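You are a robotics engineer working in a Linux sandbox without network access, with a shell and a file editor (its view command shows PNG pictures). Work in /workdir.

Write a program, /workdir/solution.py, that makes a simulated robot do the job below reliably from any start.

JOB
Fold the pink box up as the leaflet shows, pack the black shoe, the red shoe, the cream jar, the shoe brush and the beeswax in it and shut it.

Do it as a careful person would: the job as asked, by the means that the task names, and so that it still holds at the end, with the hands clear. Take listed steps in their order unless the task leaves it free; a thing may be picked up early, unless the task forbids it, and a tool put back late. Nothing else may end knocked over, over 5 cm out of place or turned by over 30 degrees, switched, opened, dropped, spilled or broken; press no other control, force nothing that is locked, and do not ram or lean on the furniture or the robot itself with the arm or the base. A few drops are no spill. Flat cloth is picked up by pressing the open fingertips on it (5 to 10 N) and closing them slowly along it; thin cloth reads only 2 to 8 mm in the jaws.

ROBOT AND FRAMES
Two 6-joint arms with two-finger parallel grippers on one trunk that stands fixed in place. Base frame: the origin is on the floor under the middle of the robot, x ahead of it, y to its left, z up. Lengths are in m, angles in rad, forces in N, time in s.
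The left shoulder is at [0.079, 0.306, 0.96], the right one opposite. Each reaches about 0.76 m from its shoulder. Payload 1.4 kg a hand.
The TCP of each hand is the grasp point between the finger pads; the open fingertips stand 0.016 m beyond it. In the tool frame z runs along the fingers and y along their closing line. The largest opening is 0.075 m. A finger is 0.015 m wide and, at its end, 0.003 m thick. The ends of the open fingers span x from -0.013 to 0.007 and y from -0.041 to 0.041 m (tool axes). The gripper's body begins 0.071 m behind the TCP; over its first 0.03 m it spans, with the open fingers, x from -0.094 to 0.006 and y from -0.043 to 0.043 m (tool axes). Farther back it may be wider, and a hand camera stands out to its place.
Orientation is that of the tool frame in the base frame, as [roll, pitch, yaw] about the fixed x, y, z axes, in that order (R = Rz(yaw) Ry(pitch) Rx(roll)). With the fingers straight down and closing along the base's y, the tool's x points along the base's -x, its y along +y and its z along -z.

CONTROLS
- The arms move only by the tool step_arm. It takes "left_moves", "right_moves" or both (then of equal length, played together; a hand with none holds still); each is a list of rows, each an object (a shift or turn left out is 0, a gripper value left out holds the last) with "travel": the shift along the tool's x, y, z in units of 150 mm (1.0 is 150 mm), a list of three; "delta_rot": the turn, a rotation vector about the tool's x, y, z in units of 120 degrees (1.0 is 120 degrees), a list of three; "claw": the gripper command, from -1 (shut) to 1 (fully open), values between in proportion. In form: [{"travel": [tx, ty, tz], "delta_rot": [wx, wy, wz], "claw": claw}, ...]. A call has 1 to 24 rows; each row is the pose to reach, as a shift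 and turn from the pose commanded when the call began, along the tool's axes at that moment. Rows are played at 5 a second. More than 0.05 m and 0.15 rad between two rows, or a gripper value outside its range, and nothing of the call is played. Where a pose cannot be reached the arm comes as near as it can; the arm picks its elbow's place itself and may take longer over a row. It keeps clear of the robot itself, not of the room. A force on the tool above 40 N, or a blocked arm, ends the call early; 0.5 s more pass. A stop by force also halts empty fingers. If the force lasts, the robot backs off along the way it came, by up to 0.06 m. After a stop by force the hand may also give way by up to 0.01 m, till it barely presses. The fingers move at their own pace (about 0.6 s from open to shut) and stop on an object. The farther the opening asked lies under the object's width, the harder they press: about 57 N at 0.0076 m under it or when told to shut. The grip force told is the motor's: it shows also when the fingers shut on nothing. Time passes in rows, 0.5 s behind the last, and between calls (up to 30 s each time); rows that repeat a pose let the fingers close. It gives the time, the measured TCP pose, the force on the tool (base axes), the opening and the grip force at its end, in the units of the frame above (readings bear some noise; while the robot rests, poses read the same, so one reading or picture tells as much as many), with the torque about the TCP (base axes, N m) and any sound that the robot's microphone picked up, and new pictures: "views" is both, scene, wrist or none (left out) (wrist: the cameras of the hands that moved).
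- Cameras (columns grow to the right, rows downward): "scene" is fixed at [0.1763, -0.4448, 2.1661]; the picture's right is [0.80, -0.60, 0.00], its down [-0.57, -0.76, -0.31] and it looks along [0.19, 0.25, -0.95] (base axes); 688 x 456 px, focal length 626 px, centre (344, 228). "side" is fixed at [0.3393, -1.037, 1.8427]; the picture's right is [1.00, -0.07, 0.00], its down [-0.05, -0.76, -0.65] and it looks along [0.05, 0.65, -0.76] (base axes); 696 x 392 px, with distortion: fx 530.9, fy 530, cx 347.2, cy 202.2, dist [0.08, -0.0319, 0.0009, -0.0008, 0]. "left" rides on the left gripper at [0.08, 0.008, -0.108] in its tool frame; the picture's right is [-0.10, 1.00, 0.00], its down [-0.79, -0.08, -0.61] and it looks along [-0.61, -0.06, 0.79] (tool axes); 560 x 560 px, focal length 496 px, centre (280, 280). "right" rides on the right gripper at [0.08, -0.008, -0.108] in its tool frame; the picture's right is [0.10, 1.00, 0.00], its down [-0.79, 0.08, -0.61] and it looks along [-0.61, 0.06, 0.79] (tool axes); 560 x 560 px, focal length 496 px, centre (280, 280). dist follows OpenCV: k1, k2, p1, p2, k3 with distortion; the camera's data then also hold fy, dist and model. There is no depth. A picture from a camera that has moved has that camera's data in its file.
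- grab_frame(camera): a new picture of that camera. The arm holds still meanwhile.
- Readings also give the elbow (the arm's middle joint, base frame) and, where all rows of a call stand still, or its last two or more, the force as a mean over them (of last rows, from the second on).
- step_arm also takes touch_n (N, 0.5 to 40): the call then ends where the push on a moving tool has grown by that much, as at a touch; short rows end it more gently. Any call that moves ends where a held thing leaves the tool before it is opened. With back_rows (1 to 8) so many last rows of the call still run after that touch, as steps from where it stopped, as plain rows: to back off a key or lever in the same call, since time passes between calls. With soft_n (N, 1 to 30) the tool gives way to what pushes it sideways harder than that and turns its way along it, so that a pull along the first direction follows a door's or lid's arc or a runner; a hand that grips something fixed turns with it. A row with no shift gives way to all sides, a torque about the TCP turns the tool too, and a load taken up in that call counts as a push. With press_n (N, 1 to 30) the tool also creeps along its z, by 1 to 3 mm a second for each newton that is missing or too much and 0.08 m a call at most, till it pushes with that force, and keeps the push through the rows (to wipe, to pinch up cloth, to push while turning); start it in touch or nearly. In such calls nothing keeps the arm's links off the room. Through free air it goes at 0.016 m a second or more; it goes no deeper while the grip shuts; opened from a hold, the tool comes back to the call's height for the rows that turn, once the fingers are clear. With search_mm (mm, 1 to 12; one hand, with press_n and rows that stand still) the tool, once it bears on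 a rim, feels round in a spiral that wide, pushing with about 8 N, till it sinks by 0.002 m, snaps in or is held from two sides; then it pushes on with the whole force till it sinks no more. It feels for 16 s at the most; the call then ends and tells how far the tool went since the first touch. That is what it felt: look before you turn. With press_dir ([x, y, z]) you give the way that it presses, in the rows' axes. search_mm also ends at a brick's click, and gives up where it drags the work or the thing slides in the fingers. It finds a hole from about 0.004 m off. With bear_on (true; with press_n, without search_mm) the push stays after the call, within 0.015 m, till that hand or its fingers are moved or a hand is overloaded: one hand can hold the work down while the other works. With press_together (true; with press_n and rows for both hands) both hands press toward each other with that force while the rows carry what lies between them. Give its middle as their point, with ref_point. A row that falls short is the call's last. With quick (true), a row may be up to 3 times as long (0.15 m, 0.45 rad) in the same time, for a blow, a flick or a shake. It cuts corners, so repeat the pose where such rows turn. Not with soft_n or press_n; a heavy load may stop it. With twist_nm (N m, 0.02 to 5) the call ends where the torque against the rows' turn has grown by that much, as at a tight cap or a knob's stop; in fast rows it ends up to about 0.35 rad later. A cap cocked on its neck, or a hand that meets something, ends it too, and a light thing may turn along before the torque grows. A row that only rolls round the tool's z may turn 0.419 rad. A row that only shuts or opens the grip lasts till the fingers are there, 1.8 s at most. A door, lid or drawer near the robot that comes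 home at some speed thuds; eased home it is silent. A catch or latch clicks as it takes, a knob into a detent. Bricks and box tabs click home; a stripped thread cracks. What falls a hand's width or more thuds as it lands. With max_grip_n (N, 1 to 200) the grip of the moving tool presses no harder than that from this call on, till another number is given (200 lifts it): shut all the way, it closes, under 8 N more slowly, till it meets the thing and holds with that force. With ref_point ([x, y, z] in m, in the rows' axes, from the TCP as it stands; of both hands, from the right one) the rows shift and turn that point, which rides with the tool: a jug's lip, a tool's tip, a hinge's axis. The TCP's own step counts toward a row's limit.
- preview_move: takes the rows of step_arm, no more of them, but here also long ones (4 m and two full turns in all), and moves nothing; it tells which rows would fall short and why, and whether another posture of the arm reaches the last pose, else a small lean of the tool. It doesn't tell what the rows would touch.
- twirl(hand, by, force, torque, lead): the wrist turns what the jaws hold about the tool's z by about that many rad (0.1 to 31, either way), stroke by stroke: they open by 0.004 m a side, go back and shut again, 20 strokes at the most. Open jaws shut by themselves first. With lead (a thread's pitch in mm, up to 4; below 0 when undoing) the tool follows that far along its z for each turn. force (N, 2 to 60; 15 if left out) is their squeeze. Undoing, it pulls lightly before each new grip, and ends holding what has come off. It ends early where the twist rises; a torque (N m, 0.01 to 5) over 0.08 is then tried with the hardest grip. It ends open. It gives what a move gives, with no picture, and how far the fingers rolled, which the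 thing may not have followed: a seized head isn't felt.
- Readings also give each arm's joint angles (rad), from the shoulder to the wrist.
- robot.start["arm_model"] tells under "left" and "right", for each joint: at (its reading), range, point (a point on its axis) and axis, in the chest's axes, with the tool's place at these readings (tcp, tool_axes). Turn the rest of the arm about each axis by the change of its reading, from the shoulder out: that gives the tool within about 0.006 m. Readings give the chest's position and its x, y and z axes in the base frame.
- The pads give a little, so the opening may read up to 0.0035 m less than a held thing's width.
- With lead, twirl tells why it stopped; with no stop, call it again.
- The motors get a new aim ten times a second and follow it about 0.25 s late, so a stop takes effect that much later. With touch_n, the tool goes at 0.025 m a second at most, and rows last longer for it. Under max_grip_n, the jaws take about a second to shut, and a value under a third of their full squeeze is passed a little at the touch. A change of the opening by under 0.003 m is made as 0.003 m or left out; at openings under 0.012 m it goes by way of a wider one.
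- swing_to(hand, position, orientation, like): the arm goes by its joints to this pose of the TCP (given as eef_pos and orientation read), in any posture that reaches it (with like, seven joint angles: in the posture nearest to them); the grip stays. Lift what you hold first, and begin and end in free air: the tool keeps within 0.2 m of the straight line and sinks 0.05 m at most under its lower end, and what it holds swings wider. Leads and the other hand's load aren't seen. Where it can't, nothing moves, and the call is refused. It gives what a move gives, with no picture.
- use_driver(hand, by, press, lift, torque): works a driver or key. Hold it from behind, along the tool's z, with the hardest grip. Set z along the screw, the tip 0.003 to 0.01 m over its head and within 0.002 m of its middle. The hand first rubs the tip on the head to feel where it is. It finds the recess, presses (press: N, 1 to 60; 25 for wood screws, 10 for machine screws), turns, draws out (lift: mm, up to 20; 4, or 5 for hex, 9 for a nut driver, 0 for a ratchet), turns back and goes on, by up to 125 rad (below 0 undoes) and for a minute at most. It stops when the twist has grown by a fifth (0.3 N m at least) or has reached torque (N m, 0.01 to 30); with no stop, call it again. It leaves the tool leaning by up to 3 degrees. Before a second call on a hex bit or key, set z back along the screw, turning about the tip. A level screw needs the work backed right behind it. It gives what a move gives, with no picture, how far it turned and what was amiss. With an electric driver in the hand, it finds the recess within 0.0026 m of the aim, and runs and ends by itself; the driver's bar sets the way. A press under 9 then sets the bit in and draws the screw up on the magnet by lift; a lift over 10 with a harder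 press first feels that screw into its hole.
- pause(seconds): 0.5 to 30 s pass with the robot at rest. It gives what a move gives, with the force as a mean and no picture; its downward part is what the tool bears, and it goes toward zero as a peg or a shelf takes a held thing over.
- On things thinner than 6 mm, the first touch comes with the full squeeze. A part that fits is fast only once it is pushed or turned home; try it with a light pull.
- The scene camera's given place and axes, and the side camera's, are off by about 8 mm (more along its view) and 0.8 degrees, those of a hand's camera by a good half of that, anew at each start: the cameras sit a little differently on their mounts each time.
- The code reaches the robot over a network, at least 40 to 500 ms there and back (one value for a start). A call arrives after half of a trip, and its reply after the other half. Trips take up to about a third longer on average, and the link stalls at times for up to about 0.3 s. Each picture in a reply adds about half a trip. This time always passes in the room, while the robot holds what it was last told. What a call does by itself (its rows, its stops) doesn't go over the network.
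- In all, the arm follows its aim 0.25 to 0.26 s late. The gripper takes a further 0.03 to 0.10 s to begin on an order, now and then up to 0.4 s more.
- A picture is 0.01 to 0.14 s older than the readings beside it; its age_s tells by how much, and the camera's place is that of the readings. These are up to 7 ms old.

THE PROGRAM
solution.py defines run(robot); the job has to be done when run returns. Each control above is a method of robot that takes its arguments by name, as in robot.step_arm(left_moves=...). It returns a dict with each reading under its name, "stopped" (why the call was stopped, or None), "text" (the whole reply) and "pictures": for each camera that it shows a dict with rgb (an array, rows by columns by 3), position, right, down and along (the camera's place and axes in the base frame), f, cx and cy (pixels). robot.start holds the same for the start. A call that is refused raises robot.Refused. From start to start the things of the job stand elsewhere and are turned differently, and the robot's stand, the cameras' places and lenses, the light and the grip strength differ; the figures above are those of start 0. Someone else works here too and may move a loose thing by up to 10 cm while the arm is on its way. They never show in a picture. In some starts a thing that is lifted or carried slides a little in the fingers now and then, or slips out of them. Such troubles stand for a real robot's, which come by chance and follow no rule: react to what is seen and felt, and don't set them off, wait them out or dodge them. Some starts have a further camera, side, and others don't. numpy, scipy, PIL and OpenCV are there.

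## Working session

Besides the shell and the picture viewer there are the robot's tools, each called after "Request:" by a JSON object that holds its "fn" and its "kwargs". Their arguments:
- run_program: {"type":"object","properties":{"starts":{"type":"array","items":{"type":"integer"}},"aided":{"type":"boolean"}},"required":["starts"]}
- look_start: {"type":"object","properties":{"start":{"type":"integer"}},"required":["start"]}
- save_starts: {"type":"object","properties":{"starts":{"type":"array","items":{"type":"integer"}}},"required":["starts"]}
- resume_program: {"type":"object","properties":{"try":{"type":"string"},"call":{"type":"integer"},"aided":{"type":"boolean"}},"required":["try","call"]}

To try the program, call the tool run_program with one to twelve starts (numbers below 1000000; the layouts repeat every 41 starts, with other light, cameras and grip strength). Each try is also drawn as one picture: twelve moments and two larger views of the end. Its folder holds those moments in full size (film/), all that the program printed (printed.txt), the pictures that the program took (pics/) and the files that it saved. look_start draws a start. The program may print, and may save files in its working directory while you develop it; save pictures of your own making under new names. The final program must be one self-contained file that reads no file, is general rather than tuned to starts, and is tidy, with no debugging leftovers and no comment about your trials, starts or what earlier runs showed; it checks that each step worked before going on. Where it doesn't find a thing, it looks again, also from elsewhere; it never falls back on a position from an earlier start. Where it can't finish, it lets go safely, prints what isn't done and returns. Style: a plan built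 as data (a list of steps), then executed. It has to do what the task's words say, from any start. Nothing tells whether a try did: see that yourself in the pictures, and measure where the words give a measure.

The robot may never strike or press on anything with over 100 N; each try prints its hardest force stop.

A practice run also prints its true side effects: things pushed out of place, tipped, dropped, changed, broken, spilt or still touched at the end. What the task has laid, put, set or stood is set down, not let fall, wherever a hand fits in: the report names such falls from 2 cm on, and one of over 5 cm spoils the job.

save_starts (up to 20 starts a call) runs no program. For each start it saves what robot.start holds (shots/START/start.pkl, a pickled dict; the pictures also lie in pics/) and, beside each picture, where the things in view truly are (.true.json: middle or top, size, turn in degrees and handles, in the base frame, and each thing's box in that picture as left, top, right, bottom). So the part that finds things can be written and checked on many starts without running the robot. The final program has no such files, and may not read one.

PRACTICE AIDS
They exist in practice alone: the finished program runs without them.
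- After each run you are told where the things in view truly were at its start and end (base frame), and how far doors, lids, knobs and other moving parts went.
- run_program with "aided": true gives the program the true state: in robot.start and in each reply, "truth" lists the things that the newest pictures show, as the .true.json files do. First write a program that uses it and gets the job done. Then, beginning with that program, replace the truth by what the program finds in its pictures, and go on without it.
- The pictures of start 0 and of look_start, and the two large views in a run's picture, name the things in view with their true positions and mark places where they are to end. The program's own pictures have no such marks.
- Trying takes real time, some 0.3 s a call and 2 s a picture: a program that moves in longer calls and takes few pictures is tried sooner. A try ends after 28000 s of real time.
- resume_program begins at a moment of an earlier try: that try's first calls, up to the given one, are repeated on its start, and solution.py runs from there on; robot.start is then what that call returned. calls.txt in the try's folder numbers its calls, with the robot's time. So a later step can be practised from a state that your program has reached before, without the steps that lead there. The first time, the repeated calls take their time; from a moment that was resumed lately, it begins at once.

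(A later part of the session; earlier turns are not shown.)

```bash
cd /workdir && cat src/d_things.py; cat t_eval.py | head -60
```

```text
# ---------------------------------------------------------------- seeing the table and what stands on it

def _prism(outline, *heights):
    return [(x, y, z) for x, y in outline for z in heights]


def _oblong(half_length, half_width, middle=0):
    return [(x * half_length, middle + y * half_width) for x, y in ((1, 1), (-1, 1), (-1, -1), (1, -1))]


def _circle(radius):
    return [(radius * cos(angle), radius * sin(angle)) for angle in range(0, 360, 15)]


def _symmetric(half):
    return half + [(x, -y) for x, y in half]


# A colour is ranges of redness, yellowness and brightness, against the table's.
SHOE = (_prism([(-54, 6), (-44, 13), (20, 19), (42, 12), (56, -3), (44, -18), (24, -22), (-44, -12), (-54, -6)], 3, 12)
        + _prism(_symmetric([(-57, 3), (-45, 13), (5, 14), (32, 4)]), 27))
INSOLE = (((0.01, 0.14), (-0.09, 0.06), (0.55, 9)),
          [_prism(_symmetric([(-54, 7), (-44, 14), (-14, 15)]), 27), _prism(_symmetric([(-8, 15), (3, 12), (14, 7)]), 27)])
LABEL = (((-0.06, 0.09), (-0.1, 0.1), (0.5, 9)), [_prism(_circle(17), 30)])

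# Each thing's telling colour, the part that has it, the patches on top that have another, and its symmetry in degrees.
DARK, WOOD = ((-1, 0.1), (-1, 1), (-1, 0.56)), ((0.04, 0.2), (0.08, 0.28), (0.4, 9))
LOOKS = {"black shoe": (DARK, SHOE, INSOLE, 360),
         "red shoe": (((0.26, 1), (-0.2, 0.15), (0.1, 9)), SHOE, INSOLE, 360),
         "cream jar": (((-0.1, 0.25), (0.065, 1), (0.15, 9)), _prism(_circle(22), 22, 30), LABEL, 1),
         "shoe brush": (WOOD, _prism(_oblong(42, 13), 12, 25), (None, []), 180),
         "beeswax": (((0, 0.22), (0.27, 1), (0.15, 9)), _prism(_oblong(25, 15), 0, 22), (None, []), 180)}
SHADED = {"black shoe": [(((-1, 0.1), (-1, 1), (-1, 0.38)), SHOE, (((0.01, 0.14), (-0.09, 0.06), (0.4, 9)), INSOLE[1]), 360)]}
TOPPLED = {"shoe brush": [(DARK, _prism(_oblong(36, 10), 15, 26), (None, []), 180),         # bristles up, and on its side
                          (WOOD, _prism(_oblong(42, 7, -6), 2, 25), (DARK, [_prism(_oblong(35, 5, 7), 23)]), 360)]}
SURE = {"black shoe": 0.42, "red shoe": 0.4, "cream jar": 0.36, "shoe brush": 0.6, "beeswax": 0.6}     # matches good enough
LIKELY = {name: 0.7 * match for name, match in SURE.items()}                                        # where a thing is expected

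# The leaflet leans back; three of its drawings tell its place (up its face, and to the left).
LEAFLET_FACE = ry(-58)
LEAFLET_DRAWINGS = np.array([[(44, 200), (81, 149), (67, 109), (20, 159)], [(43, 80), (86, 21), (69, -26), (13, 33)],
                             [(78, -106), (78, -145), (12, -145), (12, -106)]])
LEAFLET = np.r_[apply(LEAFLET_FACE, grid(np.linspace(0, 297, 16), np.linspace(-212, 212, 22), [0])),
                grid(range(20, 161, 20), (-212, 212), [0])]


def plane(xs, ys, height):
    return np.stack(np.meshgrid(xs, ys, [TABLE + height], indexing="ij"), -1)[:, :, 0]


def from_above(view, world, image, xs, ys, height=0.0):
    """An image resampled on a level plane over the table, its rows along x."""
    pixels = view.pixels(apply(inverse(world.camera(view)), plane(xs, ys, height))).astype(np.float32)
    return cv2.remap(image, pixels[..., 0], pixels[..., 1], cv2.INTER_LINEAR)


def match_thing(view, world, name, look, centre, reach, yaws, grain, floor):
    """The best match (0 to 1) of a thing's look round a place, and the thing's pose there."""
    colour, body, (patch_colour, patches), _ = look
    half, height = int((THINGS[name][0] / 2 + 28) / grain), floor + THINGS[name][2] - 3
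    steps = np.arange(-half - reach // grain, half + reach // grain + 1) * grain
    eye, xs, ys = world.camera(view)[:3, 3], centre[0] + steps, centre[1] + steps
    clear = past_beam(eye, plane(xs, ys, height)) > 2
    in_view, coloured, pale = (from_above(view, world, image, xs, ys, height) * clear
                               for image in (view.unhidden, view.votes(colour), view.votes(patch_colour or colour)))
    eye = eye - (*centre, TABLE)

    def drawn(points, yaw):
        rays = apply(shift(z=floor) @ rz(yaw), points) - eye
        spots = (eye + rays * (height - eye[2]) / rays[:, 2:])[:, 1::-1] / grain + half
        hull = cv2.convexHull(np.round(16 * spots).astype(np.int32))
        return cv2.fillConvexPoly(np.zeros((2 * half + 1,) * 2, np.uint8), hull, 1, shift=4)

    def share(votes, part):
        """The share of a part that has the votes, of as much of it as is in view; under half of it is too little."""
        part = (part / part.sum()).astype(np.float32)
        seen = 1 if in_view.all() else np.maximum(cv2.matchTemplate(in_view, part, cv2.TM_CCORR), 0.5)
        return cv2.matchTemplate(votes, part, cv2.TM_CCORR) / seen / 2 + 0.5

    best = (0.0, None)
    for yaw in yaws if (coloured > 0).sum() * grain ** 2 > 100 else ():
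        inside, patch = drawn(body, yaw), sum(drawn(patch, yaw) for patch in patches)
        around = (cv2.distanceTransform(1 - inside, cv2.DIST_L2, 3) < 9 / grain) > inside
        scores = share(coloured, inside > patch) * share(-coloured, around) ** 2 * (share(pale, patch) if patches else 1)
        row, column = np.unravel_index(scores.argmax(), scores.shape)
        if scores[row, column] > best[0]:
            best = scores[row, column], shift(xs[half + row], ys[half + column], TABLE + floor) @ rz(yaw)
    return best


def see_thing(view, world, name, centres, reach, handled, floor=0.0):
    """The best match of a thing within reach of some places, and its pose. One that has been handled may have toppled."""
    best = 0.0, None
    for look in [LOOKS[name], *SHADED.get(name, []), *TOPPLED.get(name, []) * handled]:
        rough = [match_thing(view, world, name, look, centre, reach, range(0, look[3], 15), 2.0, floor) for centre in centres]
        pose = max(rough, key=lambda match: match[0])[1]
        if pose is not None:
            x, y, yaw = place_of(pose)
            fine = match_thing(view, world, name, look, (x, y), 10, yaw + np.arange(-12, 13, 2), 1.0, floor)
            best = max(best, fine, key=lambda match: match[0])
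        if best[0] > SURE[name] + 0.15:
            break
    return best


def see_table(view, world):
    """The x of the table's near edge and the y of its left one."""
    xs, ys = np.arange(130, 620, 2.0), np.arange(-500, 560, 2.0)
    redness, yellowness, brightness = np.moveaxis(from_above(view, world, view.tints, xs, ys), 2, 0)
    plain = np.where((abs(redness) < 0.08) & (yellowness < 0.06) & (brightness > 0.05), np.log(brightness + 0.01) + 3 * yellowness, np.nan)
    rises = np.nan_to_num((plain[5:] - plain[:-5])[:, ys < 280]).clip(-0.15, 0.15).sum(1) * (xs[2:-3] < world.box()[0, 3])
    near = xs[2:-3][(rises > 0.5 * rises.max()) & (rises == maximum_filter1d(rises, 9))].max() + 1
    falls = np.nan_to_num((plain[:, :-5] - plain[:, 5:])[xs > near + 10]).clip(-0.15, 0.15).sum(0)
    return near, ys[2:-3][np.argmax(abs(falls) * (ys[2:-3] > 240))] + 1


def see_leaflet(view, world):
    """The leaflet's pose and how well it matches."""
    middles = LEAFLET_DRAWINGS.mean(1, keepdims=True)
    rims = np.concatenate([LEAFLET_DRAWINGS, (LEAFLET_DRAWINGS + np.roll(LEAFLET_DRAWINGS, 1, 1)) / 2], 1) - middles
    probes = np.concatenate([(middles + rims * scale).reshape(-1, 2) for scale in (0.3, 0.75, 1.25, 1.5)])
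    probes, signs = apply(LEAFLET_FACE, np.c_[probes, np.zeros(len(probes))]), np.repeat([1, -1], len(probes) / 2)
    pink, best = np.clip((view.tints[..., 0] - 0.07) / 0.08, 0, 1), np.array([690.0, 0, 0])
    for reach, step in (((200, 320, 36), (8, 10, 4)), ((12, 14, 4), (2, 2, 0.5))):
        places = best + grid(*[np.arange(-most, most + 0.1, each) for most, each in zip(reach, step)])
        scores = sample(pink, view.pixels(apply(inverse(world.camera(view)) @ box_at(*places.T), probes))) @ signs
        best = places[scores.argmax()]
    return box_at(*best), 2 * scores.max() / len(signs)


def see_bystanders(view, world, known):
    """Points on all that is brightly coloured and not near the known points."""
    xs, ys = np.arange(150, 860, 8.0), np.arange(-760, 560, 8.0)
    redness, yellowness, brightness = np.moveaxis(from_above(view, world, view.tints, xs, ys, 28), 2, 0)
    coloured = ((redness > 0.29) | (yellowness > 0.2) | (redness < -0.15)) & (brightness > 0.3)
    spots = grid(xs, ys)[cv2.morphologyEx(coloured.astype(np.uint8), cv2.MORPH_OPEN, np.ones((3, 3))).ravel() > 0]
    spots = spots[cKDTree(known[:, :2]).query(spots)[0] > 16]
    return np.array([(x, y, TABLE + z) for x, y in spots for z in (2, 28, 55)]).reshape(-1, 3)


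import sys,re
src=open('/workdir/vdev.py').read()
OLD=sys.argv[1]=='old'
exec(src.replace('/workdir/src/','/workdir/old/src20/') if OLD else src)
import multiprocessing as mp
def see(v,W,name,c,reach,floor=0): return see_thing(v,W,name,c,reach,floor) if OLD else see_thing(v,W,name,c,reach,False,floor)
def one(d):
    out=[]; fs=sorted(glob.glob(d+'/view_*.pkl')); log=open(d+'/log.txt').read()
    m=re.findall(r'CHECKPOINT (\d+)',log)
    if not m: return []
    first=int(m[0]); i8=log.find('STAGE 8'); m8=re.findall(r'CHECKPOINT (\d+)',log[i8:]) if i8>0 else []
    want={first}|({int(m8[0])} if m8 else set())
    sel=[f for f in fs if int(f[-8:-4]) in want]
    sel+=[f for f in fs if m8 and int(m8[0])<int(f[-8:-4])<int(m8[0])+140]
    for f in sel:
        cam=pickle.load(open(f,'rb'))['camera']; c=int(f[-8:-4])
        if cam=='scene' and c not in want: continue
        v,W,dd=saved_view(f)
        for name in THINGS:
            if name not in dd['seen'] or name in dd['packed']: continue
            t=dd['truth'][name]; ce=np.array(t['centre'])*1000
            if ce[2]>757 or (t.get('tilt') or 0)>10: continue
            e=W.camera(v)[:3,3]; px=v.pixels(apply(inverse(W.camera(v)),ce))
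            if cam!='scene' and (length(e-ce)>300 or abs(px[0]-280)>110 or not 60<px[1]<330 or bearing(length((e-ce)[:2]),(e-ce)[2])<42): continue
            sc,p=see(v,W,name,[ce[:2]],26)
            out.append((d[5:].replace('_start',':')+':%d'%c,cam,name,float(sc),np.inf if p is None else float(length(p[:2,3]-ce[:2])),ce[:2].round()))
    return out
if __name__=='__main__':
    ds=[d for r in (108,109,111,112,113,114) for d in sorted(glob.glob(f'runs/{r}_*')) if os.path.exists(d+'/log.txt')]
    with mp.Pool(2) as P: R=sum(P.map(one,ds,1),[])
    pickle.dump(R,open(f'v/ev_{sys.argv[1]}.pkl','wb'))
    for scene in (True,False):
      for name in THINGS:
        r=[x for x in R if x[2]==name and (x[1]=='scene')==scene]; sc=np.array([x[3] for x in r])
        print('scene' if scene else 'hand',name,len(r),'pct',np.round(np.percentile(sc,[2,5,10,25,50,90]),2).tolist(),'low:',[(x[0],round(x[3],2)) for x in r if x[3]<(SURE[name] if scene else LIKELY[name]+0.05)])
```

```bash
cd /workdir && cat src/c_arm.py | sed -n 140,221p; cat > t_tmp.py <<'EOF'
from ed import *
sub('h_pack.py','''    for height in (40, 20, 20):         # a thing that hangs askew in the jaws comes level as it is set down
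        arm.move(place.at(height, 0.0), place.at(10, 0.0), place.at(-2, 0.0), step=10, holding=True)
        show("down", place)
        if place.miss()[2] < 13:
            break
    expect(place.miss()[2] < 13,''','''    arm.move(place.at(40, 0.0), place.at(10, 0.0), place.at(-2, 0.0), step=10, holding=True)
    show("down", place)
    expect(place.miss()[2] < 17,''')
EOF
python3 t_tmp.py; cat v/ev_new.txt
```

```text
    def start_from(self, tool, command):
        self.goal, self.command, self.aim = Pose(tool, self.goal.gap), command, command
        self.trail, self.trim, self.astray = np.zeros(6), np.zeros(6), 0.0

    def resume(self):
        """Take the arm's measured place as its command, after a call that was stopped."""
        self.goal = Pose(self.goal.tool, self.goal.gap)
        self.start_from(self.tool(), self.joints())


class Cell:
    """The robot, its latest readings and what is known of its surroundings."""

    def __init__(self, robot):
        self.robot, self.readings = robot, robot.start
        self.world = World()
        self.near_edge, self.left_edge = 0.0, 1000.0
        self.fixtures, self.things, self.packed = NOTHING, {}, {}
        self.handled, self.put_aside, self.drawn, self.holder = set(), set(), [], None
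        self.creased, self.clicks, self.station, self.setbacks = set(), 0, self.world.box(), []
        self.arms = {hand: Arm(self, hand) for hand in HANDS}

    def inside_table(self, points):
        return np.minimum(points[..., 0] - self.near_edge, self.left_edge - points[..., 1])

    def contents(self):
        """Points on the packed things, in the box's frame."""
        return np.concatenate([NOTHING] + [apply(pose, thing_points(name)) for name, pose in self.packed.items()])

    def loose_points(self, without=None):
        return np.concatenate([NOTHING] + [apply(pose, thing_points(name)) for name, pose in self.things.items() if name != without])

    def obstacles(self, without=None):
        """Points on all that stands on the table."""
        box = apply(self.world.box(), np.r_[surface(self.world.angles()), self.contents()])
        return np.r_[self.fixtures, box, self.loose_points(without)]

    def call(self, name, **arguments):
        reply = getattr(self.robot, name)(**arguments)
        if "left_eef_pos" in reply:
            self.readings = reply
        self.clicks += sum(line.count("click") for line in reply["text"].splitlines() if line.startswith("heard"))
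        return reply

    def move(self, ways, step=25.0, turn=6.0, holding=False, **options):
        """Move one arm, or both in step, through poses. A slip from the jaws is a fault only while holding."""
        rows = {arm: [arm.goal] for arm in ways}
        for poses in zip(*ways.values()):
            ends = {arm: Pose(pose.tool, rows[arm][-1].gap if pose.gap is None else pose.gap, pose.force, pose.at)
                    for arm, pose in zip(ways, poses)}
            count = max(arm.row_count(rows[arm][-1], end, step, turn) for arm, end in ends.items())
            for arm, end in ends.items():
                rows[arm] += [rows[arm][-1].toward(end, (i + 1) / count) for i in range(count)]
        first, count = 1, len(next(iter(rows.values())))
        while first < count:
            reply = self.call("step_arm", **{f"{arm.hand}_moves": arm.encode(way[first:first + 24]) for arm, way in rows.items()}, **options)
            if reply["stopped"]:
                stop = re.search(r"stopped in row (\d+) \((\w+) hand", reply["text"])
                strained = bool(stop) and self.arms[stop[2]] not in rows        # a hand that only holds the box goes on, more lightly
                for arm in self.arms.values():
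                    rows.setdefault(arm, [Pose(arm.goal.tool, arm.goal.gap, arm.goal.force * (0.8 if strained else 1), arm.goal.at)] * count)
                    arm.resume()
                expect(strained or stop and "left the tool" in reply["stopped"] and not holding, f"a move was stopped ({reply['stopped']})")
                return self.move({arm: way[first + int(stop[1]) - 1:] for arm, way in rows.items()}, step, turn, holding)
            short = re.search(r"out of reach\D*(\d+).*short by ([\d.]+) m and ([\d.]+) rad", reply["text"])
            for arm in rows if short else ():
                arm.fell_short(int(short[1]), 1000 * float(short[2]) + 200 * float(short[3]))
            expect(not short or max(arm.astray for arm in rows) < 14, "an arm cannot follow its way")
            first += int(short[1]) if short else 24

    def look(self, camera):
        """A picture, taken when the arm that carries the camera has come to rest."""
        arm, corners = self.arms.get(camera), np.diag([150, 150, 1])
        for _ in range(6 if arm else 0):
            before = apply(arm.read_pose(), corners)
            self.call("pause", seconds=0.5)
            if length(apply(arm.read_pose(), corners) - before).max() < 1.5:
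                break
        return View(camera, self.call("grab_frame", camera=camera)["pictures"][camera], arm)
```

```bash
cd /workdir && cat > t_tmp.py <<'EOF'
from ed import *
sub('c_arm.py','''        self.creased, self.clicks, self.station, self.setbacks = set(), 0, self.world.box(), []
''','''        self.creased, self.missed, self.clicks, self.station, self.setbacks = set(), set(), 0, self.world.box(), []
''')
sub('g_fold.py','''        frame = stroke.frame
        cell.world.set_angle(name, 0, 15)
''','''        frame = stroke.frame
        cell.missed.discard(name)
        cell.world.set_angle(name, 0, 15)
''')
sub('g_fold.py','''        cell.world.set_angle(name, 0, 30)
        arm.move(*[clamp.around(80, 8, outer, back)''','''        cell.missed.add(name)
        cell.world.set_angle(name, 0, 30)
        arm.move(*[clamp.around(80, 8, outer, back)''')
sub('g_fold.py','''            back = -2
        for crease in family(name):
''','''            back = -2
        cell.missed.discard(name)
        for crease in family(name):
''')
sub('k_run.py','''class Crease(Fold):''','''class Lift(Fold):
    """A fold that brings a flap within reach of the jaws. It is made again if they miss the flap, unless that stands high."""

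    def done(self, cell):
        return cell.world.angle(self.name) >= (62 if self.name in cell.missed else self.least)


class Crease(Fold):''')
sub('k_run.py','''LIFTS = [Fold(f"{end} side"''','''LIFTS = [Lift(f"{end} side"''')
EOF
python3 t_tmp.py; cat v/ev_new.txt; cat dev.py | head -80; grep -n "see_thing" dry.py dryrun.py dev.py vdev.py src/*.py
```

```text
import pickle, base64, sys, time
np.set_printoptions(precision=1, suppress=True, linewidth=200)
SHORT = {'pink box '+k: v for k, v in {'left side':'SL','right side':'SR','left front ear':'FL','right front ear':'FR','left back ear':'BL','right back ear':'BR','front wall':'FW','wall top':'WT','inner wall':'IW','back wall':'BW','lid':'LID','left lid wing':'WL','right lid wing':'WR','lid flap':'FLAP'}.items()}
class DEV: truth = {}; seen = []; calls = 0; cell = None; resume = None; stage = 0; until = 99; log = None; views = True; t0 = time.process_time()
_print = print
def print(*a, **k):
    """Everything goes to log.txt; only the outline is printed."""
    if DEV.log is None: DEV.log = open('log.txt', 'w')
    _print(*a, file=DEV.log, flush=True)
    if not str(a[0]).startswith(('  ', ' ', '==', 'CHECK')): _print(*a)
def _take(r):
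    if r.get('truth'): DEV.seen = [t['name'] for t in r['truth']]
    for t in r.get('truth') or []: DEV.truth[t['name']] = t
_call = Cell.call
def _devcall(s, name, **a):
    DEV.calls += 1; DEV.cell = s
    try: r = _call(s, name, **a)
    except s.robot.Refused as e: print('  REFUSED', DEV.calls, name, str(e)[:200]); raise
    _take(r)
    for l in r['text'].split('\n'):
        if name != 'preview_move' and not l.startswith(('left_', 'right_', 'time', 'chest', 'taken', 'stops so far', 'left joints allow', 'right joints allow')) and l.strip(): print('  !!', DEV.calls, l[:200])
    return r
Cell.call = _devcall
_look = Cell.look
def _devlook(s, camera):
    v = _look(s, camera); w = s.world
    if DEV.views: pickle.dump(dict(camera=camera, focal=v.focal, centre=v.centre, mount=v.mount, joints=getattr(v, 'joints', None), gap=getattr(v, 'gap', None), state=w.state, cov=w.covariance.astype(np.float64), truth=dict(DEV.truth), seen=DEV.seen, call=DEV.calls, things=dict(s.things), packed=dict(s.packed), png=cv2.imencode('.png', v.raw)[1]), open('view_%04d.pkl' % DEV.calls, 'wb'))
    return v
Cell.look = _devlook
_vinit = View.__init__
def _devview(s, camera, picture, arm=None): _vinit(s, camera, picture, arm); s.raw = picture['rgb']
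View.__init__ = _devview
_see_box = World.see_box
def _devsee(s, view, *a, **k):
    r = _see_box(s, view, *a, **k); print('    see', DEV.calls, view.camera, '%.2f' % r); return r
World.see_box = _devsee
def now(name):
    k = 'pink box '+name.replace(' wing', ' lid wing'); return DEV.truth[k]['now'] if k in DEV.seen else np.nan
def hinges(): return ' '.join('%s%.0f' % (v, DEV.truth[k]['now']) for k, v in SHORT.items() if k in DEV.seen and abs(DEV.truth[k]['now']) > 1.5)
def believed(w): return ' '.join('%s%.0f' % (v, w.angle(k[9:].replace('lid wing', 'wing'))) for k, v in SHORT.items() if abs(w.angle(k[9:].replace('lid wing', 'wing'))) > 1.5)
def truebox():
    b = DEV.truth.get('pink box'); return '%.0f %.0f z%.0f yaw%.0f t%s' % (*np.array(b['centre'])*1000, b['yaw'], b['tilt']) if b else ''
def thing_errors(cell):
    poses = {**cell.things, **{n: cell.world.box() @ p for n, p in cell.packed.items()}}
    return ' '.join('%s%s' % (n[:3], np.round(p[:2, 3] - np.array(DEV.truth[n]['centre'][:2]) * 1000).astype(int)) for n, p in poses.items() if n in DEV.seen)
def checkpoint(cell, name):
    d = dict(world=cell.world.__dict__, arms={h: {k: (v.__dict__ if k == 'goal' else v) for k, v in a.__dict__.items() if k not in ('cell', 'sent')} for h, a in cell.arms.items()}, calls=DEV.calls, time=cell.readings['time'], stage=DEV.stage, truth=DEV.truth, extra={k: v for k, v in cell.__dict__.items() if k not in ('robot', 'readings', 'world', 'arms')})
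    pickle.dump(d, open('ck_%s.pkl' % name, 'wb')); print('CHECKPOINT', name, 'call', DEV.calls, 't%.0f' % cell.readings['time'], 'cpu%.0f' % (time.process_time() - DEV.t0))
def begin(robot):
    _take(robot.start); cell = Cell(robot); DEV.cell = cell
    if DEV.resume:
        d = min((pickle.loads(base64.b64decode(r)) for r in DEV.resume), key=lambda d: abs(d.get('time', 0) - robot.start['time']) * ('time' in d) + sum(1000 * abs(np.array(t['centre']) - d['truth'][t['name']]['centre']).sum() for t in robot.start.get('truth') or [] if 'centre' in t and t['name'] in d['truth'])); cell.world.__dict__.update(d['world']); DEV.calls = d['calls']; DEV.stage = d.get('stage', 0); DEV.truth = {**d['truth'], **DEV.truth}; cell.__dict__.update(d['extra'])
        for h, a in d['arms'].items():
            g = Pose(None); g.__dict__.update(a['goal']); cell.arms[h].__dict__.update(a, goal=g)
    return cell
def skip(cell, index, title):
    if index < DEV.stage or index > DEV.until: return True
    DEV.stage = index; print('== STAGE', index, title)
_easiest = easiest_first
def _deveasiest(cell, steps):
    checkpoint(cell, '%04d' % DEV.calls); return _easiest(cell, steps)
PLAN = [(t, _deveasiest if a is _easiest else a, s) for t, a, s in PLAN]
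def note(step, score, ways):
    def par(way): return type(way).__name__ + ' ' + way.arm.hand[0] + str({k: round(float(v)) for k, v in way.__dict__.items() if k in ('sense', 'pitch', 'along', 'ahead', 'skew')}).replace("'", '').replace(': ', '') + ('%s c%.0f' % (way.kind, way.cost) if hasattr(way, 'kind') else '')
    print('== DO', step.name, 'score %.0f' % score, 'at', DEV.cell.world.state[:3], *map(par, ways))
def show(tag, f):
    if hasattr(f, 'place'): print(' ', DEV.calls, tag, 'tip', f.place(), 'P', f.arm.push() @ f.frame[:3,:3], 'g%.1f/%.0f' % (f.arm.gap(), f.arm.reading('grasp_force')), hinges())
    else: print(' ', DEV.calls, tag, 'miss', (f.arm.tool()-f.arm.goal.tool)[:3,3], 'P', f.arm.push(), 'g%.1f/%.0f' % (f.arm.gap(), f.arm.reading('grasp_force')), hinges())
src/d_things.py:91:def see_thing(view, world, name, centres, reach, handled, floor=0.0):
src/e_start.py:155:        score, pose = see_thing(view, cell.world, name, centres, reach, name in cell.handled)
src/h_pack.py:78:    score, seen = see_thing(view, cell.world, name, [expected[:2, 3]], 26, name in cell.handled, expected[2, 3] - TABLE)
```

```bash
cd /workdir && ./mk.sh empty.py && sed -n 80,140p dev.py; cat dry.py | head -90; sleep 15; cat v/ev_new.txt
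```

```text
import pickle,sys,time
exec(''.join(open('src/'+f).read() for f in sorted(__import__('os').listdir('src')) if f.endswith('.py')))
np.set_printoptions(precision=1,suppress=True,linewidth=200)
class R: start=pickle.load(open('shots/18/start.pkl','rb'))
cell=Cell(R()); w=cell.world
def load(p):
    d=pickle.load(open(p,'rb')); w.__dict__.update(d['world']); cell.__dict__.update(d['extra']); return d
scene black shoe 131 pct [0.51, 0.59, 0.6, 0.64, 0.68, 0.73] low: [('108:143:575', 0.22), ('111:264:590', 0.33)]
scene red shoe 131 pct [0.13, 0.33, 0.57, 0.62, 0.67, 0.73] low: [('108:140:618', 0.14), ('108:142:664', 0.23), ('108:185:107', 0.39), ('108:185:748', 0.39), ('109:217:610', 0.21), ('109:228:544', 0.11), ('109:242:777', 0.0), ('111:279:565', 0.1), ('113:314:642', 0.26)]
scene cream jar 131 pct [0.35, 0.48, 0.5, 0.57, 0.63, 0.71] low: [('109:228:544', 0.35), ('111:269:105', 0.18), ('111:269:762', 0.2), ('111:277:632', 0.34)]
scene shoe brush 131 pct [0.76, 0.8, 0.82, 0.84, 0.85, 0.86] low: []
scene beeswax 131 pct [0.73, 0.75, 0.76, 0.8, 0.82, 0.85] low: []
hand black shoe 112 pct [0.56, 0.57, 0.59, 0.61, 0.66, 0.71] low: []
hand red shoe 126 pct [0.56, 0.65, 0.66, 0.67, 0.7, 0.77] low: []
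hand cream jar 104 pct [0.75, 0.76, 0.79, 0.81, 0.84, 0.87] low: []
hand shoe brush 152 pct [0.82, 0.83, 0.84, 0.86, 0.87, 0.92] low: []
hand beeswax 173 pct [0.81, 0.82, 0.85, 0.88, 0.89, 0.93] low: [('111:278:627', 0.36), ('111:278:636', 0.34)]
```

```bash
cd /workdir && cat final.py; cat src/e_start.py
```

```text
# builds the final solution.py from src/ (no debugging lines)
import glob, re, ast, sys
text = ''.join(open(f).read().rstrip('\n') + '\n\n\n' for f in sorted(glob.glob('/workdir/src/*.py')))
lines = [l for l in text.split('\n') if not l.endswith('#D') and not l.lstrip().startswith('show(')]
text = re.sub(r'\n{4,}', '\n\n\n', '\n'.join(lines)).rstrip('\n') + '\n'
out = sys.argv[1] if len(sys.argv) > 1 else '/workdir/solution.py'
tree = ast.parse(text); open(out, 'w').write(text)
defined = {n.name for n in ast.walk(tree) if isinstance(n, (ast.FunctionDef, ast.ClassDef))} | {n.id for n in ast.walk(tree) if isinstance(n, ast.Name) and isinstance(n.ctx, ast.Store)} | {(a.asname or a.name) for n in ast.walk(tree) if isinstance(n, (ast.Import, ast.ImportFrom)) for a in n.names}
args = {a.arg for n in ast.walk(tree) if isinstance(n, ast.arguments) for a in n.args + n.kwonlyargs + [x for x in (n.vararg, n.kwarg) if x]} | {n.name for n in ast.walk(tree) if isinstance(n, ast.ExceptHandler)}
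used = {n.id for n in ast.walk(tree) if isinstance(n, ast.Name) and isinstance(n.ctx, ast.Load)}; attrs = {n.attr for n in ast.walk(tree) if isinstance(n, ast.Attribute) and isinstance(n.ctx, ast.Load)}
import builtins
print('unused', sorted(n for n in defined - used - attrs if not n.startswith('__')))
print('undefined', sorted(used - defined - args - set(dir(builtins))))
print('unread attrs', sorted({n.attr for n in ast.walk(tree) if isinstance(n, ast.Attribute) and isinstance(n.ctx, ast.Store)} - attrs))
print(len(text.split('\n')), 'lines; longest', sorted(map(len, text.split('\n')))[-5:], 'over 140:', sum(len(l) > 140 for l in text.split('\n')))
# ---------------------------------------------------------------- getting about, looking round and calibrating

EYE = np.array([80.0, 0, -108.0])               # a hand camera's place in the tool
GAZE = unit([-0.39, 0, 0.92])                   # the middle of the part of its picture that the fingers leave free


def upright(hand, point, lean=0.0, tilt=0.0, roll=0.0):
    """The tool's turn over a point: leaning out from the arm's foot, tilted sideways and rolled."""
    return rz(bearing(point[0] - 60, point[1] - 300 * SIDE[hand])) @ ry(-lean) @ rx(tilt) @ rz(roll) @ DOWN


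def aimed(turn, target, distance):
    """The tool pose with the given turn whose camera looks at the target."""
    return shift(*(np.asarray(target) - apply(turn, EYE + GAZE * distance))) @ turn


def steepness(eye, target):
    """How steeply an eye looks down on a target, unless the beam is in its way."""
    return bearing(length((eye - target)[..., :2]), (eye - target)[..., 2]) * (past_beam(eye, np.asarray(target)) > 10)


def raised(arm, tool, height):
    """A pose so much higher; where the arm needs that, drawn in or out or leaning out. It may still be out of reach."""
    centre = shift(*tool[:3, 3]) @ rz(bearing(*(tool - FOOT[arm.hand])[:2, 3]))
    draws, leans = grid((0, 12, 25, 45, 70, -25, -50), (0, 6, 12, 20, 30)).T
    tools = centre @ shift(-draws, 0, height) @ ry(-leans) @ inverse(centre) @ tool
    margins = arm.plan(Pose(tools))[2]
    return tools[np.where(margins > 1.5, abs(draws) + 2 * leans, 1000 - margins).argmin()] if height > 0 else tool


def room_along(arm, way, gap, obstacles):
    """The room that the hand and its load have between a way's ends, less a toll if the arm comes near the robot itself."""
    other, en_route = arm.cell.arms[OTHER[arm.hand]], length(way[:, None, :3, 3] - way[[0, -1], :3, 3]).min(1) > 15
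    room = hand_clearance(way, np.full(len(way), OPEN), obstacles)
    if arm.load is not None:
        room = np.minimum(room, cKDTree(obstacles).query(apply(way, arm.load))[0].min(1))
    mine, theirs = sweep(arm, stack([Pose(tool, gap) for tool in way]), NOTHING)[1], sweep(other, stack([other.goal]), NOTHING)[1]
    off_robot = np.minimum(off_trunk(mine), between(mine, theirs))[en_route].min(initial=10)
    return room[en_route].min(initial=ENOUGH) - min(10 - off_robot, 20) / 2


def travel(arm, pose):
    """Go to a pose, high enough for the hand and its load to pass over all that stands on the table."""
    obstacles, best, ends = arm.cell.obstacles(), (-np.inf, None), np.array([arm.goal.tool, pose.tool])
    gap = min(arm.goal.gap, pose.gap)
    for level in TABLE + np.array([0, 100, 140, 180, 220, 260, 300]):
        lifted = np.array([raised(arm, end, level - end[2, 3]) for end in ends])
        if level > TABLE and (arm.plan(Pose(lifted))[2] < np.minimum(arm.plan(Pose(ends))[2], 1)).any():
            continue
        q = solve(arm.hand, np.array([ends[0], *lifted, ends[1]]))
        way = forward(arm.hand, np.concatenate([np.linspace(q[i], q[i + 1], count)[1:] for i, count in enumerate((4, 24, 4))]))
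        room = room_along(arm, np.r_[ends[:1], way], gap, obstacles)
        best = max(best, (room, lifted, way), key=lambda option: option[0])
        if room >= ENOUGH:
            break
    _, (up, over), way = best
    if arm.load is not None:
        return arm.move(*map(Pose, way), step=30, turn=7, holding=True)
    if up[2, 3] > ends[0, 2, 3]:
        arm.move(Pose(up), step=40)
    if gap < arm.goal.gap - 3:
        arm.move(Pose(up, gap))
    try:
        arm.swing(Pose(over, pose.gap))
    except arm.cell.robot.Refused:
        arm.move(*[Pose(tool, gap) for tool in way[3:-3]], Pose(over, pose.gap), step=30, turn=7)
    if over[2, 3] > ends[1, 2, 3]:
        arm.move(pose, step=35)


def parked(hand, back=0):
    place = 200 - 140 * back, (560 + 40 * back) * SIDE[hand], 990
    return shift(*place) @ upright(hand, place)


def park(cell, *hands, back=0):
    """Take hands out of the way and out of the scene camera's view."""
    for hand in hands or HANDS:
        arm, tool = cell.arms[hand], parked(hand, back)
        if length((arm.goal.tool - tool)[:3, 3]) > 30 or arm.goal.gap < OPEN - 3:
            travel(arm, Pose(tool, OPEN))


def in_plain_view(cell, points):
    """Whether the scene camera sees points, well inside its picture and past the parked arms."""
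    view = View("scene", cell.robot.start["pictures"]["scene"])
    arms = np.concatenate([balls(links(hand, solve(hand, parked(hand))), OPEN) for hand in HANDS])
    pixels, hiding = (view.pixels(apply(inverse(cell.world.camera(view)), each)) for each in (points, arms))
    return (abs(pixels - view.centre) < view.centre - 14).all(-1) & (cKDTree(hiding).query(pixels)[0] > 30)


def back_off(arm):
    """Set down what the hand holds, let go, and draw the fingers out of whatever they are in."""
    if arm.goal.force.any() or length(arm.push()) > 2:
        arm.move(Pose(arm.tool()), step=15)
    arm.astray = 0.0
    if arm.load is not None and arm.gap() > 8:
        drop = apply(arm.goal.tool, arm.load)[:, 2].min() - TABLE
        for _ in range(int(drop / 8) + 1):
            arm.move(Pose(shift(z=-8) @ arm.goal.tool, 0.0))
            if arm.push()[2] < -3:
                break
    arm.load, gap = None, min(arm.gap() + 14, OPEN)
    if arm.goal.tool[2, 3] < TABLE + 200:
        arm.move(*[Pose(arm.goal.tool, gap)] * 3, max_grip_n=200)
        with contextlib.suppress(Stuck):
            arm.move(Pose(arm.goal.tool @ shift(z=-30)), step=10)
        while arm.goal.tool[2, 3] < TABLE + 200:
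            arm.move(Pose(raised(arm, arm.goal.tool, 40), OPEN), step=15)


def withdraw(cell):
    """Free both hands, last the one that holds the box down, and park them, as far as that can be done."""
    steps = [functools.partial(back_off, cell.arms[hand]) for hand in sorted(HANDS, key=lambda hand: hand == cell.holder)]
    for step in steps + [functools.partial(park, cell, hand) for hand in HANDS * 2]:
        with contextlib.suppress(Stuck, cell.robot.Refused):
            step()


def find_box(world, view):
    """Bring the box's place up to date from a picture of the whole table, also if it has been moved."""
    best = 0.0, None
    for reach, turn, grain, enough in ((0, 0, 0, 0.8), (40, 16, 6, 0.6), (140, 56, 10, 0.6), (260, 180, 16, 0.45)):
        state = world.state
        for _ in range(2 if reach and world.loose_creases() else 1):
            if reach:
                state = world.search_box(view, 16, 6, world.search_box(view, reach, turn, state, grain), grain=4)
            trial = copy.deepcopy(world)
            trial.set_box(world.box(state), *((20, 8) if reach else (4, 1.5)))
            trial.search_angles(view)
            state = trial.state
        best = max(best, (trial.see_box(view, least=0.45), trial), key=lambda fit: fit[0])
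        if best[0] > enough:
            world.state, world.covariance = best[1].state, best[1].covariance
            return
    raise Stuck("the box cannot be made out")


def peek(arm, target, like=None, distance=260):
    """A picture of a spot, taken as steeply as can be and from a pose that is like another one."""
    choices = grid((-10, 5, 20, 35), [0], range(-120, 121, 20))
    poses = stack([Pose(aimed(upright(arm.hand, target, *choice), target, distance), OPEN) for choice in choices])
    room = sweep(arm, poses, arm.cell.obstacles(), spare=-10)[0] * (steepness(apply(poses.tool, EYE), target) > 42)
    expect(room.max() > 5, f"the {arm.hand} hand cannot get a view")
    costs = length(solve(arm.hand, poses.tool) - solve(arm.hand, arm.goal.tool if like is None else like)) + choices[:, 0] / 25
    travel(arm, poses[np.where(room > 5, costs, np.inf).argmin()])
    return arm.cell.look(arm.hand)


def find_thing(cell, view, name):
    """Look for a thing where it was, and then all over the table."""
    tiles = grid(np.arange(cell.near_edge + 90, 800, 180), np.arange(cell.left_edge - 90, -720, -180))
    last = [([cell.things[name][:2, 3]], 20)] if name in cell.things else []
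    for centres, reach in last + [(tiles, 94)]:
        score, pose = see_thing(view, cell.world, name, centres, reach, name in cell.handled)
        if score > SURE[name] and cell.inside_table(pose[:2, 3]) > -5 and room_to(cell.fixtures[:, :2], pose[None, :2, 3]) > 10:
            cell.things[name] = pose
            return True
    return False


def look_round(cell, names):
    """Search the table with the hands' cameras, for things that the camera over it does not show."""
    spots = grid(cell.near_edge + np.array([90, 290]), np.arange(cell.left_edge - 90, -640, -200))
    for spot in sorted(spots, key=lambda spot: spot[1]):
        arm = cell.arms[HANDS[int(spot[1] < 0)]]
        if all(name in cell.things for name in names):
            break
        with contextlib.suppress(Stuck, cell.robot.Refused):
            park(cell, OTHER[arm.hand])
            view = peek(arm, (*spot, TABLE), distance=370)
            for name in names:
                if name not in cell.things:
                    find_thing(cell, view, name)
    park(cell)


def survey(cell, surroundings=False):
    """With the hands parked, see where the box and the loose things are, and if wanted all else."""
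    world = cell.world
    park(cell)
    view = cell.look("scene")
    find_box(world, view)
    if surroundings:
        cell.near_edge, cell.left_edge = see_table(view, world)
        leaflet, match = see_leaflet(view, world)
        expect(match > 0.6, "the leaflet cannot be made out")
        cell.fixtures = apply(leaflet, LEAFLET)
    missing = [name for name in THINGS if name not in cell.packed and not find_thing(cell, view, name)]
    unknown = [name for name in missing if name not in cell.things]
    if unknown:
        park(cell, back=1)
        wider = cell.look("scene")
        unknown = [name for name in unknown if not find_thing(cell, wider, name)]
    if unknown and all(arm.calibrated for arm in cell.arms.values()):
        look_round(cell, unknown)
    if surroundings:
        cell.fixtures = np.r_[cell.fixtures, see_bystanders(view, world, cell.obstacles())]
    take_stock(cell)
    print("  survey", world.state[:3], believed(world), "|", truebox(), hinges(), "missing", missing, thing_errors(cell))  #D


def calibration_views(cell, hand, count):
    """Poses as unlike each other as can be from which the hand's camera sees the blank's rim."""
    arm, box, random = cell.arms[hand], cell.world.box(), np.random.default_rng(len(cell.setbacks))
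    corners = apply(box, [(x, y, 0) for x in (-135, 135) for y in (-125, 110, 230)])
    poses = stack([Pose(aimed(upright(hand, target, *random.uniform((-10, -35, -100), (35, 35, 100))), target,
                              random.uniform(250, 330)), OPEN) for target in random.choice(corners, 1500)])
    x, y, z = poses.point().T
    poses = poses[(x > 250) & (x < 500) & (y * SIDE[hand] > -130) & (np.minimum(z, apply(poses.tool, EYE)[:, 2]) > TABLE + 100)]
    poses = poses[sweep(arm, poses, cell.fixtures, spare=-30)[0] > 15]
    joints = arm.plan(poses)[0] * (2, 2, 2, 1.5, 1.5, 0.7)
    chosen = [np.linalg.norm(joints - joints.mean(0), axis=1).argmin()]
    while len(chosen) < count:
        chosen.append(np.linalg.norm(joints[:, None] - joints[chosen], axis=2).min(1).argmax())
    return [poses[i] for i in chosen]


def calibrate(cell, hand, wanted=7):
    """Learn where an arm's fingers truly are from pictures of them and of the flat blank, which must lie still."""
    arm, world = cell.arms[hand], cell.world
    before, fingers, matched = copy.deepcopy(world), False, 0
    for pose in calibration_views(cell, hand, 2 * wanted):
        try:
            travel(arm, pose)
        except cell.robot.Refused:
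            continue
        view = cell.look(hand)
        fingers = fingers or world.see_fingers(view)
        if matched < 2:
            matched += world.see_box(view, world.search_box(view, 48, 8), (30, 20)) > 0.6
        else:
            matched += world.see_box(view) > 0.6
        if fingers and matched >= wanted:
            break
    park(cell, hand)
    after, view = copy.deepcopy(before), cell.look("scene")
    find_box(after, view)
    if not fingers or matched < wanted or (apart(after.box(), before.box()) > (3, 1)).any():
        cell.world = after
        raise Stuck(f"the {hand} arm's calibration did not come out")
    world.see_box(view)
    arm.calibrated = True
```

```bash
cd /workdir && (timeout 200 python3 dryrun.py 3 17 2>&1 | tail -5); ./mk.sh empty.py; cp -r src old/src21; cat alldry.sh
```

```text
3 The box is folded, packed and shut. | calls 515 cpu 31 legs 9 aside 12 setbacks 0 long 0 scores 22 16 14 14 22 20 19 16 17 22 13 13 16 22 15 13 12 15 12 15 18
17 The box is folded, packed and shut. | calls 475 cpu 23 legs 10 aside 2 setbacks 0 long 0 scores 18 22 14 14 22 22 17 20 17 22 13 13 17 18 19 18 15 13 18
#!/bin/bash
cd /workdir; export OMP_NUM_THREADS=1
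seq ${1:-0} ${2:-40} | xargs -P2 -I{} sh -c 'timeout 150 python3 dryrun.py {} || echo {} TIMEOUT' > v/alldry.txt
sort -n v/alldry.txt | sed 's/The box is folded, packed and shut./ok/' | cut -c1-150
```

Request:
{"fn": "run_program", "kwargs": {"starts": [349,350,351,352,353,354,355,356,357,358,359,346], "aided": true}}

```text
start 349: the program ran to its end; ended at 1571 s after 838 calls; force stops 0; side effects: none; picture: runs/117_start349/film.png
truly, at the start (base frame, m): pink box middle [0.353, -0.162, 0.741], turned -4.0 degrees; black shoe middle [0.452, 0.184, 0.755], turned 130.0 degrees; pink box inside top [0.353, -0.161, 0.743], turned -4.0 degrees; red shoe middle [0.195, 0.19, 0.755], turned 11.0 degrees; cream jar middle [0.241, -0.394, 0.755], turned 174.0 degrees; shoe brush middle [0.505, -0.409, 0.753], turned 174.0 degrees; beeswax middle [0.355, -0.457, 0.751], turned -112.0 degrees; pink box left lid wing middle [0.233, 0.023, 0.741], turned to 0.0 degrees (shut 90.0, open 0.0); pink box left back ear middle [0.218, -0.064, 0.741], turned to 0.0 degrees (shut 90.0, open 0.0); pink box lid middle [0.365, 0.011, 0.741], turned to -0.0 degrees (shut 90.0, open 0.0); pink box inner wall middle [0.344, -0.299, 0.741], turned to 0.0 degrees (shut 90.0, open 0.0); pink box back wall middle [0.359, -0.073, 0.741], turned to -0.0 degrees (shut 90.0, open 0.0); pink box left front ear middle [0.206, -0.244, 0.741], turned to 0.0 degrees (shut 90.0, open 0.0); pink box wall top middle [0.346, -0.276, 0.741], turned to -0.0 degrees (shut 90.0, open 0.0); pink box front wall middle [0.347, -0.252, 0.741], turned to -0.0 degrees (shut 90.0, open 0.0); pink box lid flap middle [0.37, 0.091, 0.741], turned to 0.0 degrees (shut 90.0, open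 0.0)
truly, at the end (base frame, m): pink box middle [0.304, 0.032, 0.741], turned -179.0 degrees; black shoe middle [0.255, 0.056, 0.758], turned 91.0 degrees; pink box inside top [0.304, 0.03, 0.743], turned -179.0 degrees; red shoe middle [0.258, -0.001, 0.758], turned -90.0 degrees; cream jar middle [0.385, 0.051, 0.758], turned -179.0 degrees; shoe brush middle [0.366, -0.006, 0.756], turned -85.0 degrees; beeswax middle [0.34, 0.05, 0.754], turned -88.0 degrees; orange last forepart middle [0.277, -0.595, 0.767], turned -90.0 degrees; red last forepart middle [0.277, -0.68, 0.767], turned -90.0 degrees; green last forepart middle [0.277, -0.765, 0.767], turned -90.0 degrees; yellow last forepart middle [0.422, -0.68, 0.767], turned -90.0 degrees; blue last forepart middle [0.422, -0.765, 0.767], turned -90.0 degrees
truly, parts that move: pink box left lid wing turns from 90 (shut) to 0 (open) degrees: 0 at the start, 0 to 149 on the way, 87.4 at the end; pink box left back ear turns from 90 (shut) to 0 (open) degrees: 0 at the start, -40.8 to 152.1 on the way, 89.3 at the end; pink box lid turns from 90 (shut) to 0 (open) degrees: -0 at the start, -1.2 to 95.8 on the way, 95.8 at the end; pink box inner wall turns from 90 (shut) to 0 (open) degrees: 0 at the start, -0.1 to 108.3 on the way, 94.2 at the end; pink box back wall turns from 90 (shut) to 0 (open) degrees: -0 at the start, -0.2 to 90.7 on the way, 87.1 at the end; pink box left front ear turns from 90 (shut) to 0 (open) degrees: 0 at the start, -40.3 to 140.6 on the way, 89.5 at the end; pink box wall top turns from 90 (shut) to 0 (open) degrees: -0 at the start, -0.2 to 98.3 on the way, 84.7 at the end; pink box front wall turns from 90 (shut) to 0 (open) degrees: -0 at the start, -2.8 to 91.5 on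 the way, 89.3 at the end
Setback: the cream jar is not where it was
The box is folded, packed and shut.

start 350: the program ran to its end; ended at 1681 s after 844 calls; force stops 0; side effects: none; picture: runs/117_start350/film.png
truly, at the start (base frame, m): pink box middle [0.398, -0.135, 0.741], turned -166.0 degrees; black shoe middle [0.522, 0.18, 0.755], turned -105.0 degrees; pink box inside top [0.398, -0.136, 0.743], turned -166.0 degrees; red shoe middle [0.352, 0.156, 0.755], turned 172.0 degrees; cream jar middle [0.478, -0.497, 0.755], turned -161.0 degrees; shoe brush middle [0.258, -0.568, 0.753], turned -62.0 degrees; beeswax middle [0.358, -0.461, 0.751], turned -105.0 degrees; pink box inner wall middle [0.365, -0.002, 0.741], turned to 0.0 degrees (shut 90.0, open 0.0); pink box wall top middle [0.371, -0.024, 0.741], turned to -0.0 degrees (shut 90.0, open 0.0); pink box right front ear middle [0.238, -0.08, 0.741], turned to 0.0 degrees (shut 90.0, open 0.0); pink box front wall middle [0.376, -0.048, 0.741], turned to -0.0 degrees (shut 90.0, open 0.0); pink box right side middle [0.26, -0.169, 0.741], turned to 0.0 degrees (shut 90.0, open 0.0); pink box right back ear middle [0.282, -0.255, 0.741], turned to 0.0 degrees (shut 90.0, open 0.0); pink box right lid wing middle [0.312, -0.338, 0.741], turned to 0.0 degrees (shut 90.0, open 0.0); pink box left front ear middle [0.514, -0.012, 0.741], turned to 0.0 degrees (shut 90.0, open 0.0); pink box back wall middle [0.42, -0.222, 0.741], turned to -0.0 degrees (shut 90.0, open 0.0)
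truly, at the end (base frame, m): pink box middle [0.364, 0.007, 0.741], turned -180.0 degrees; black shoe middle [0.314, 0.031, 0.758], turned -90.0 degrees; pink box inside top [0.364, 0.005, 0.743], turned -180.0 degrees; red shoe middle [0.316, -0.026, 0.758], turned 89.0 degrees; cream jar middle [0.45, 0.033, 0.758], turned -122.0 degrees; shoe brush middle [0.427, -0.033, 0.756], turned -89.0 degrees; beeswax middle [0.398, 0.028, 0.754], turned 85.0 degrees; orange last forepart middle [0.327, -0.645, 0.767], turned -90.0 degrees; red last forepart middle [0.327, -0.73, 0.767], turned -90.0 degrees; green last forepart middle [0.327, -0.815, 0.767], turned -90.0 degrees; yellow last forepart middle [0.472, -0.73, 0.767], turned -90.0 degrees; blue last forepart middle [0.472, -0.815, 0.767], turned -90.0 degrees
truly, parts that move: pink box inner wall turns from 90 (shut) to 0 (open) degrees: 0 at the start, -0.1 to 110.8 on the way, 97.6 at the end; pink box wall top turns from 90 (shut) to 0 (open) degrees: -0 at the start, -0.1 to 98.4 on the way, 81.3 at the end; pink box right front ear turns from 90 (shut) to 0 (open) degrees: 0 at the start, -41.1 to 143.1 on the way, 89.5 at the end; pink box front wall turns from 90 (shut) to 0 (open) degrees: -0 at the start, -0 to 91.3 on the way, 89.3 at the end; pink box right side turns from 90 (shut) to 0 (open) degrees: 0 at the start, 0 to 151.1 on the way, 89.9 at the end; pink box right back ear turns from 90 (shut) to 0 (open) degrees: 0 at the start, -41.7 to 144.7 on the way, 89.3 at the end; pink box right lid wing turns from 90 (shut) to 0 (open) degrees: 0 at the start, 0 to 149.5 on the way, 87.4 at the end; pink box left front ear turns from 90 (shut) to 0 (open) degrees: 0 at the start, -43 to 152.5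 on the way, 89.5 at the end
The box is folded, packed and shut.

start 351: the program ran to its end; ended at 1630 s after 991 calls; force stops 0; side effects: none; picture: runs/117_start351/film.png
truly, at the start (base frame, m): pink box middle [0.451, -0.095, 0.741], turned -165.0 degrees; black shoe middle [0.658, 0.181, 0.755], turned 130.0 degrees; pink box inside top [0.451, -0.097, 0.743], turned -165.0 degrees; red shoe middle [0.477, 0.314, 0.755], turned -88.0 degrees; cream jar middle [0.464, -0.445, 0.755], turned 6.0 degrees; shoe brush middle [0.365, -0.484, 0.753], turned -88.0 degrees; beeswax middle [0.628, -0.458, 0.751], turned 169.0 degrees; pink box right back ear middle [0.336, -0.217, 0.741], turned to 0.0 degrees (shut 90.0, open 0.0); pink box right side middle [0.313, -0.131, 0.741], turned to 0.0 degrees (shut 90.0, open 0.0); pink box right lid wing middle [0.367, -0.3, 0.741], turned to 0.0 degrees (shut 90.0, open 0.0); pink box right front ear middle [0.29, -0.043, 0.741], turned to 0.0 degrees (shut 90.0, open 0.0); pink box back wall middle [0.473, -0.182, 0.741], turned to -0.0 degrees (shut 90.0, open 0.0); pink box lid middle [0.495, -0.264, 0.741], turned to 0.0 degrees (shut 90.0, open 0.0); pink box front wall middle [0.428, -0.009, 0.741], turned to -0.0 degrees (shut 90.0, open 0.0); pink box wall top middle [0.422, 0.015, 0.741], turned to -0.0 degrees (shut 90.0, open 0.0); pink box inner wall middle [0.416, 0.037, 0.741], turned to 0.0 degrees (shut 90.0, open 0.0)
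truly, at the end (base frame, m): pink box middle [0.35, 0.009, 0.741], turned -179.0 degrees; black shoe middle [0.308, 0.031, 0.758], turned -92.0 degrees; pink box inside top [0.35, 0.007, 0.743], turned -179.0 degrees; red shoe middle [0.309, -0.025, 0.758], turned -88.0 degrees; cream jar middle [0.434, 0.029, 0.758], turned 94.0 degrees; shoe brush middle [0.418, -0.03, 0.756], turned -90.0 degrees; beeswax middle [0.391, 0.03, 0.754], turned -87.0 degrees; orange last forepart middle [0.426, -0.545, 0.767], turned -90.0 degrees; red last forepart middle [0.427, -0.63, 0.767], turned -90.0 degrees; green last forepart middle [0.426, -0.715, 0.767], turned -90.0 degrees; yellow last forepart middle [0.571, -0.63, 0.767], turned -90.0 degrees
truly, parts that move: pink box right back ear turns from 90 (shut) to 0 (open) degrees: 0 at the start, -32.1 to 152.2 on the way, 89.3 at the end; pink box right side turns from 90 (shut) to 0 (open) degrees: 0 at the start, 0 to 148.8 on the way, 89.7 at the end; pink box right lid wing turns from 90 (shut) to 0 (open) degrees: 0 at the start, -0.2 to 149.6 on the way, 87.4 at the end; pink box right front ear turns from 90 (shut) to 0 (open) degrees: 0 at the start, -31.4 to 152.2 on the way, 89.5 at the end; pink box back wall turns from 90 (shut) to 0 (open) degrees: -0 at the start, -1 to 90.6 on the way, 87.1 at the end; pink box lid turns from 90 (shut) to 0 (open) degrees: 0 at the start, -1.2 to 95.9 on the way, 95.8 at the end; pink box front wall turns from 90 (shut) to 0 (open) degrees: -0 at the start, -0.6 to 91.3 on the way, 89.4 at the end; pink box wall top turns from 90 (shut) to 0 (open) degrees: -0 at the start, -0.3 to 98.4 on the way, 80.5 at the end
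Setback: a move was stopped (stopped in row 5 (left hand): the held thing left the tool; the commanded pose is now the measured one)
The box is folded, packed and shut.

start 352: the program ran to its end; ended at 1597 s after 963 calls; force stops 0; side effects: none; picture: runs/117_start352/film.png
truly, at the start (base frame, m): pink box middle [0.445, -0.074, 0.741], turned -174.0 degrees; black shoe middle [0.446, 0.188, 0.755], turned -78.0 degrees; pink box inside top [0.445, -0.076, 0.743], turned -174.0 degrees; red shoe middle [0.456, 0.286, 0.755], turned 83.0 degrees; cream jar middle [0.523, -0.472, 0.755], turned 154.0 degrees; shoe brush middle [0.352, -0.417, 0.753], turned 158.0 degrees; beeswax middle [0.525, -0.395, 0.751], turned -64.0 degrees; pink box right front ear middle [0.294, 0.002, 0.741], turned to 0.0 degrees (shut 90.0, open 0.0); pink box right side middle [0.303, -0.089, 0.741], turned to 0.0 degrees (shut 90.0, open 0.0); pink box wall top middle [0.433, 0.039, 0.741], turned to -0.0 degrees (shut 90.0, open 0.0); pink box inner wall middle [0.431, 0.062, 0.741], turned to 0.0 degrees (shut 90.0, open 0.0); pink box front wall middle [0.436, 0.015, 0.741], turned to -0.0 degrees (shut 90.0, open 0.0); orange last forepart middle [0.376, -0.545, 0.767], turned -90.0 degrees; pink box right back ear middle [0.312, -0.177, 0.741], turned to 0.0 degrees (shut 90.0, open 0.0); red last forepart middle [0.377, -0.63, 0.767], turned -90.0 degrees; pink box back wall middle [0.454, -0.164, 0.741], turned to -0.0 degrees (shut 90.0, open 0.0)
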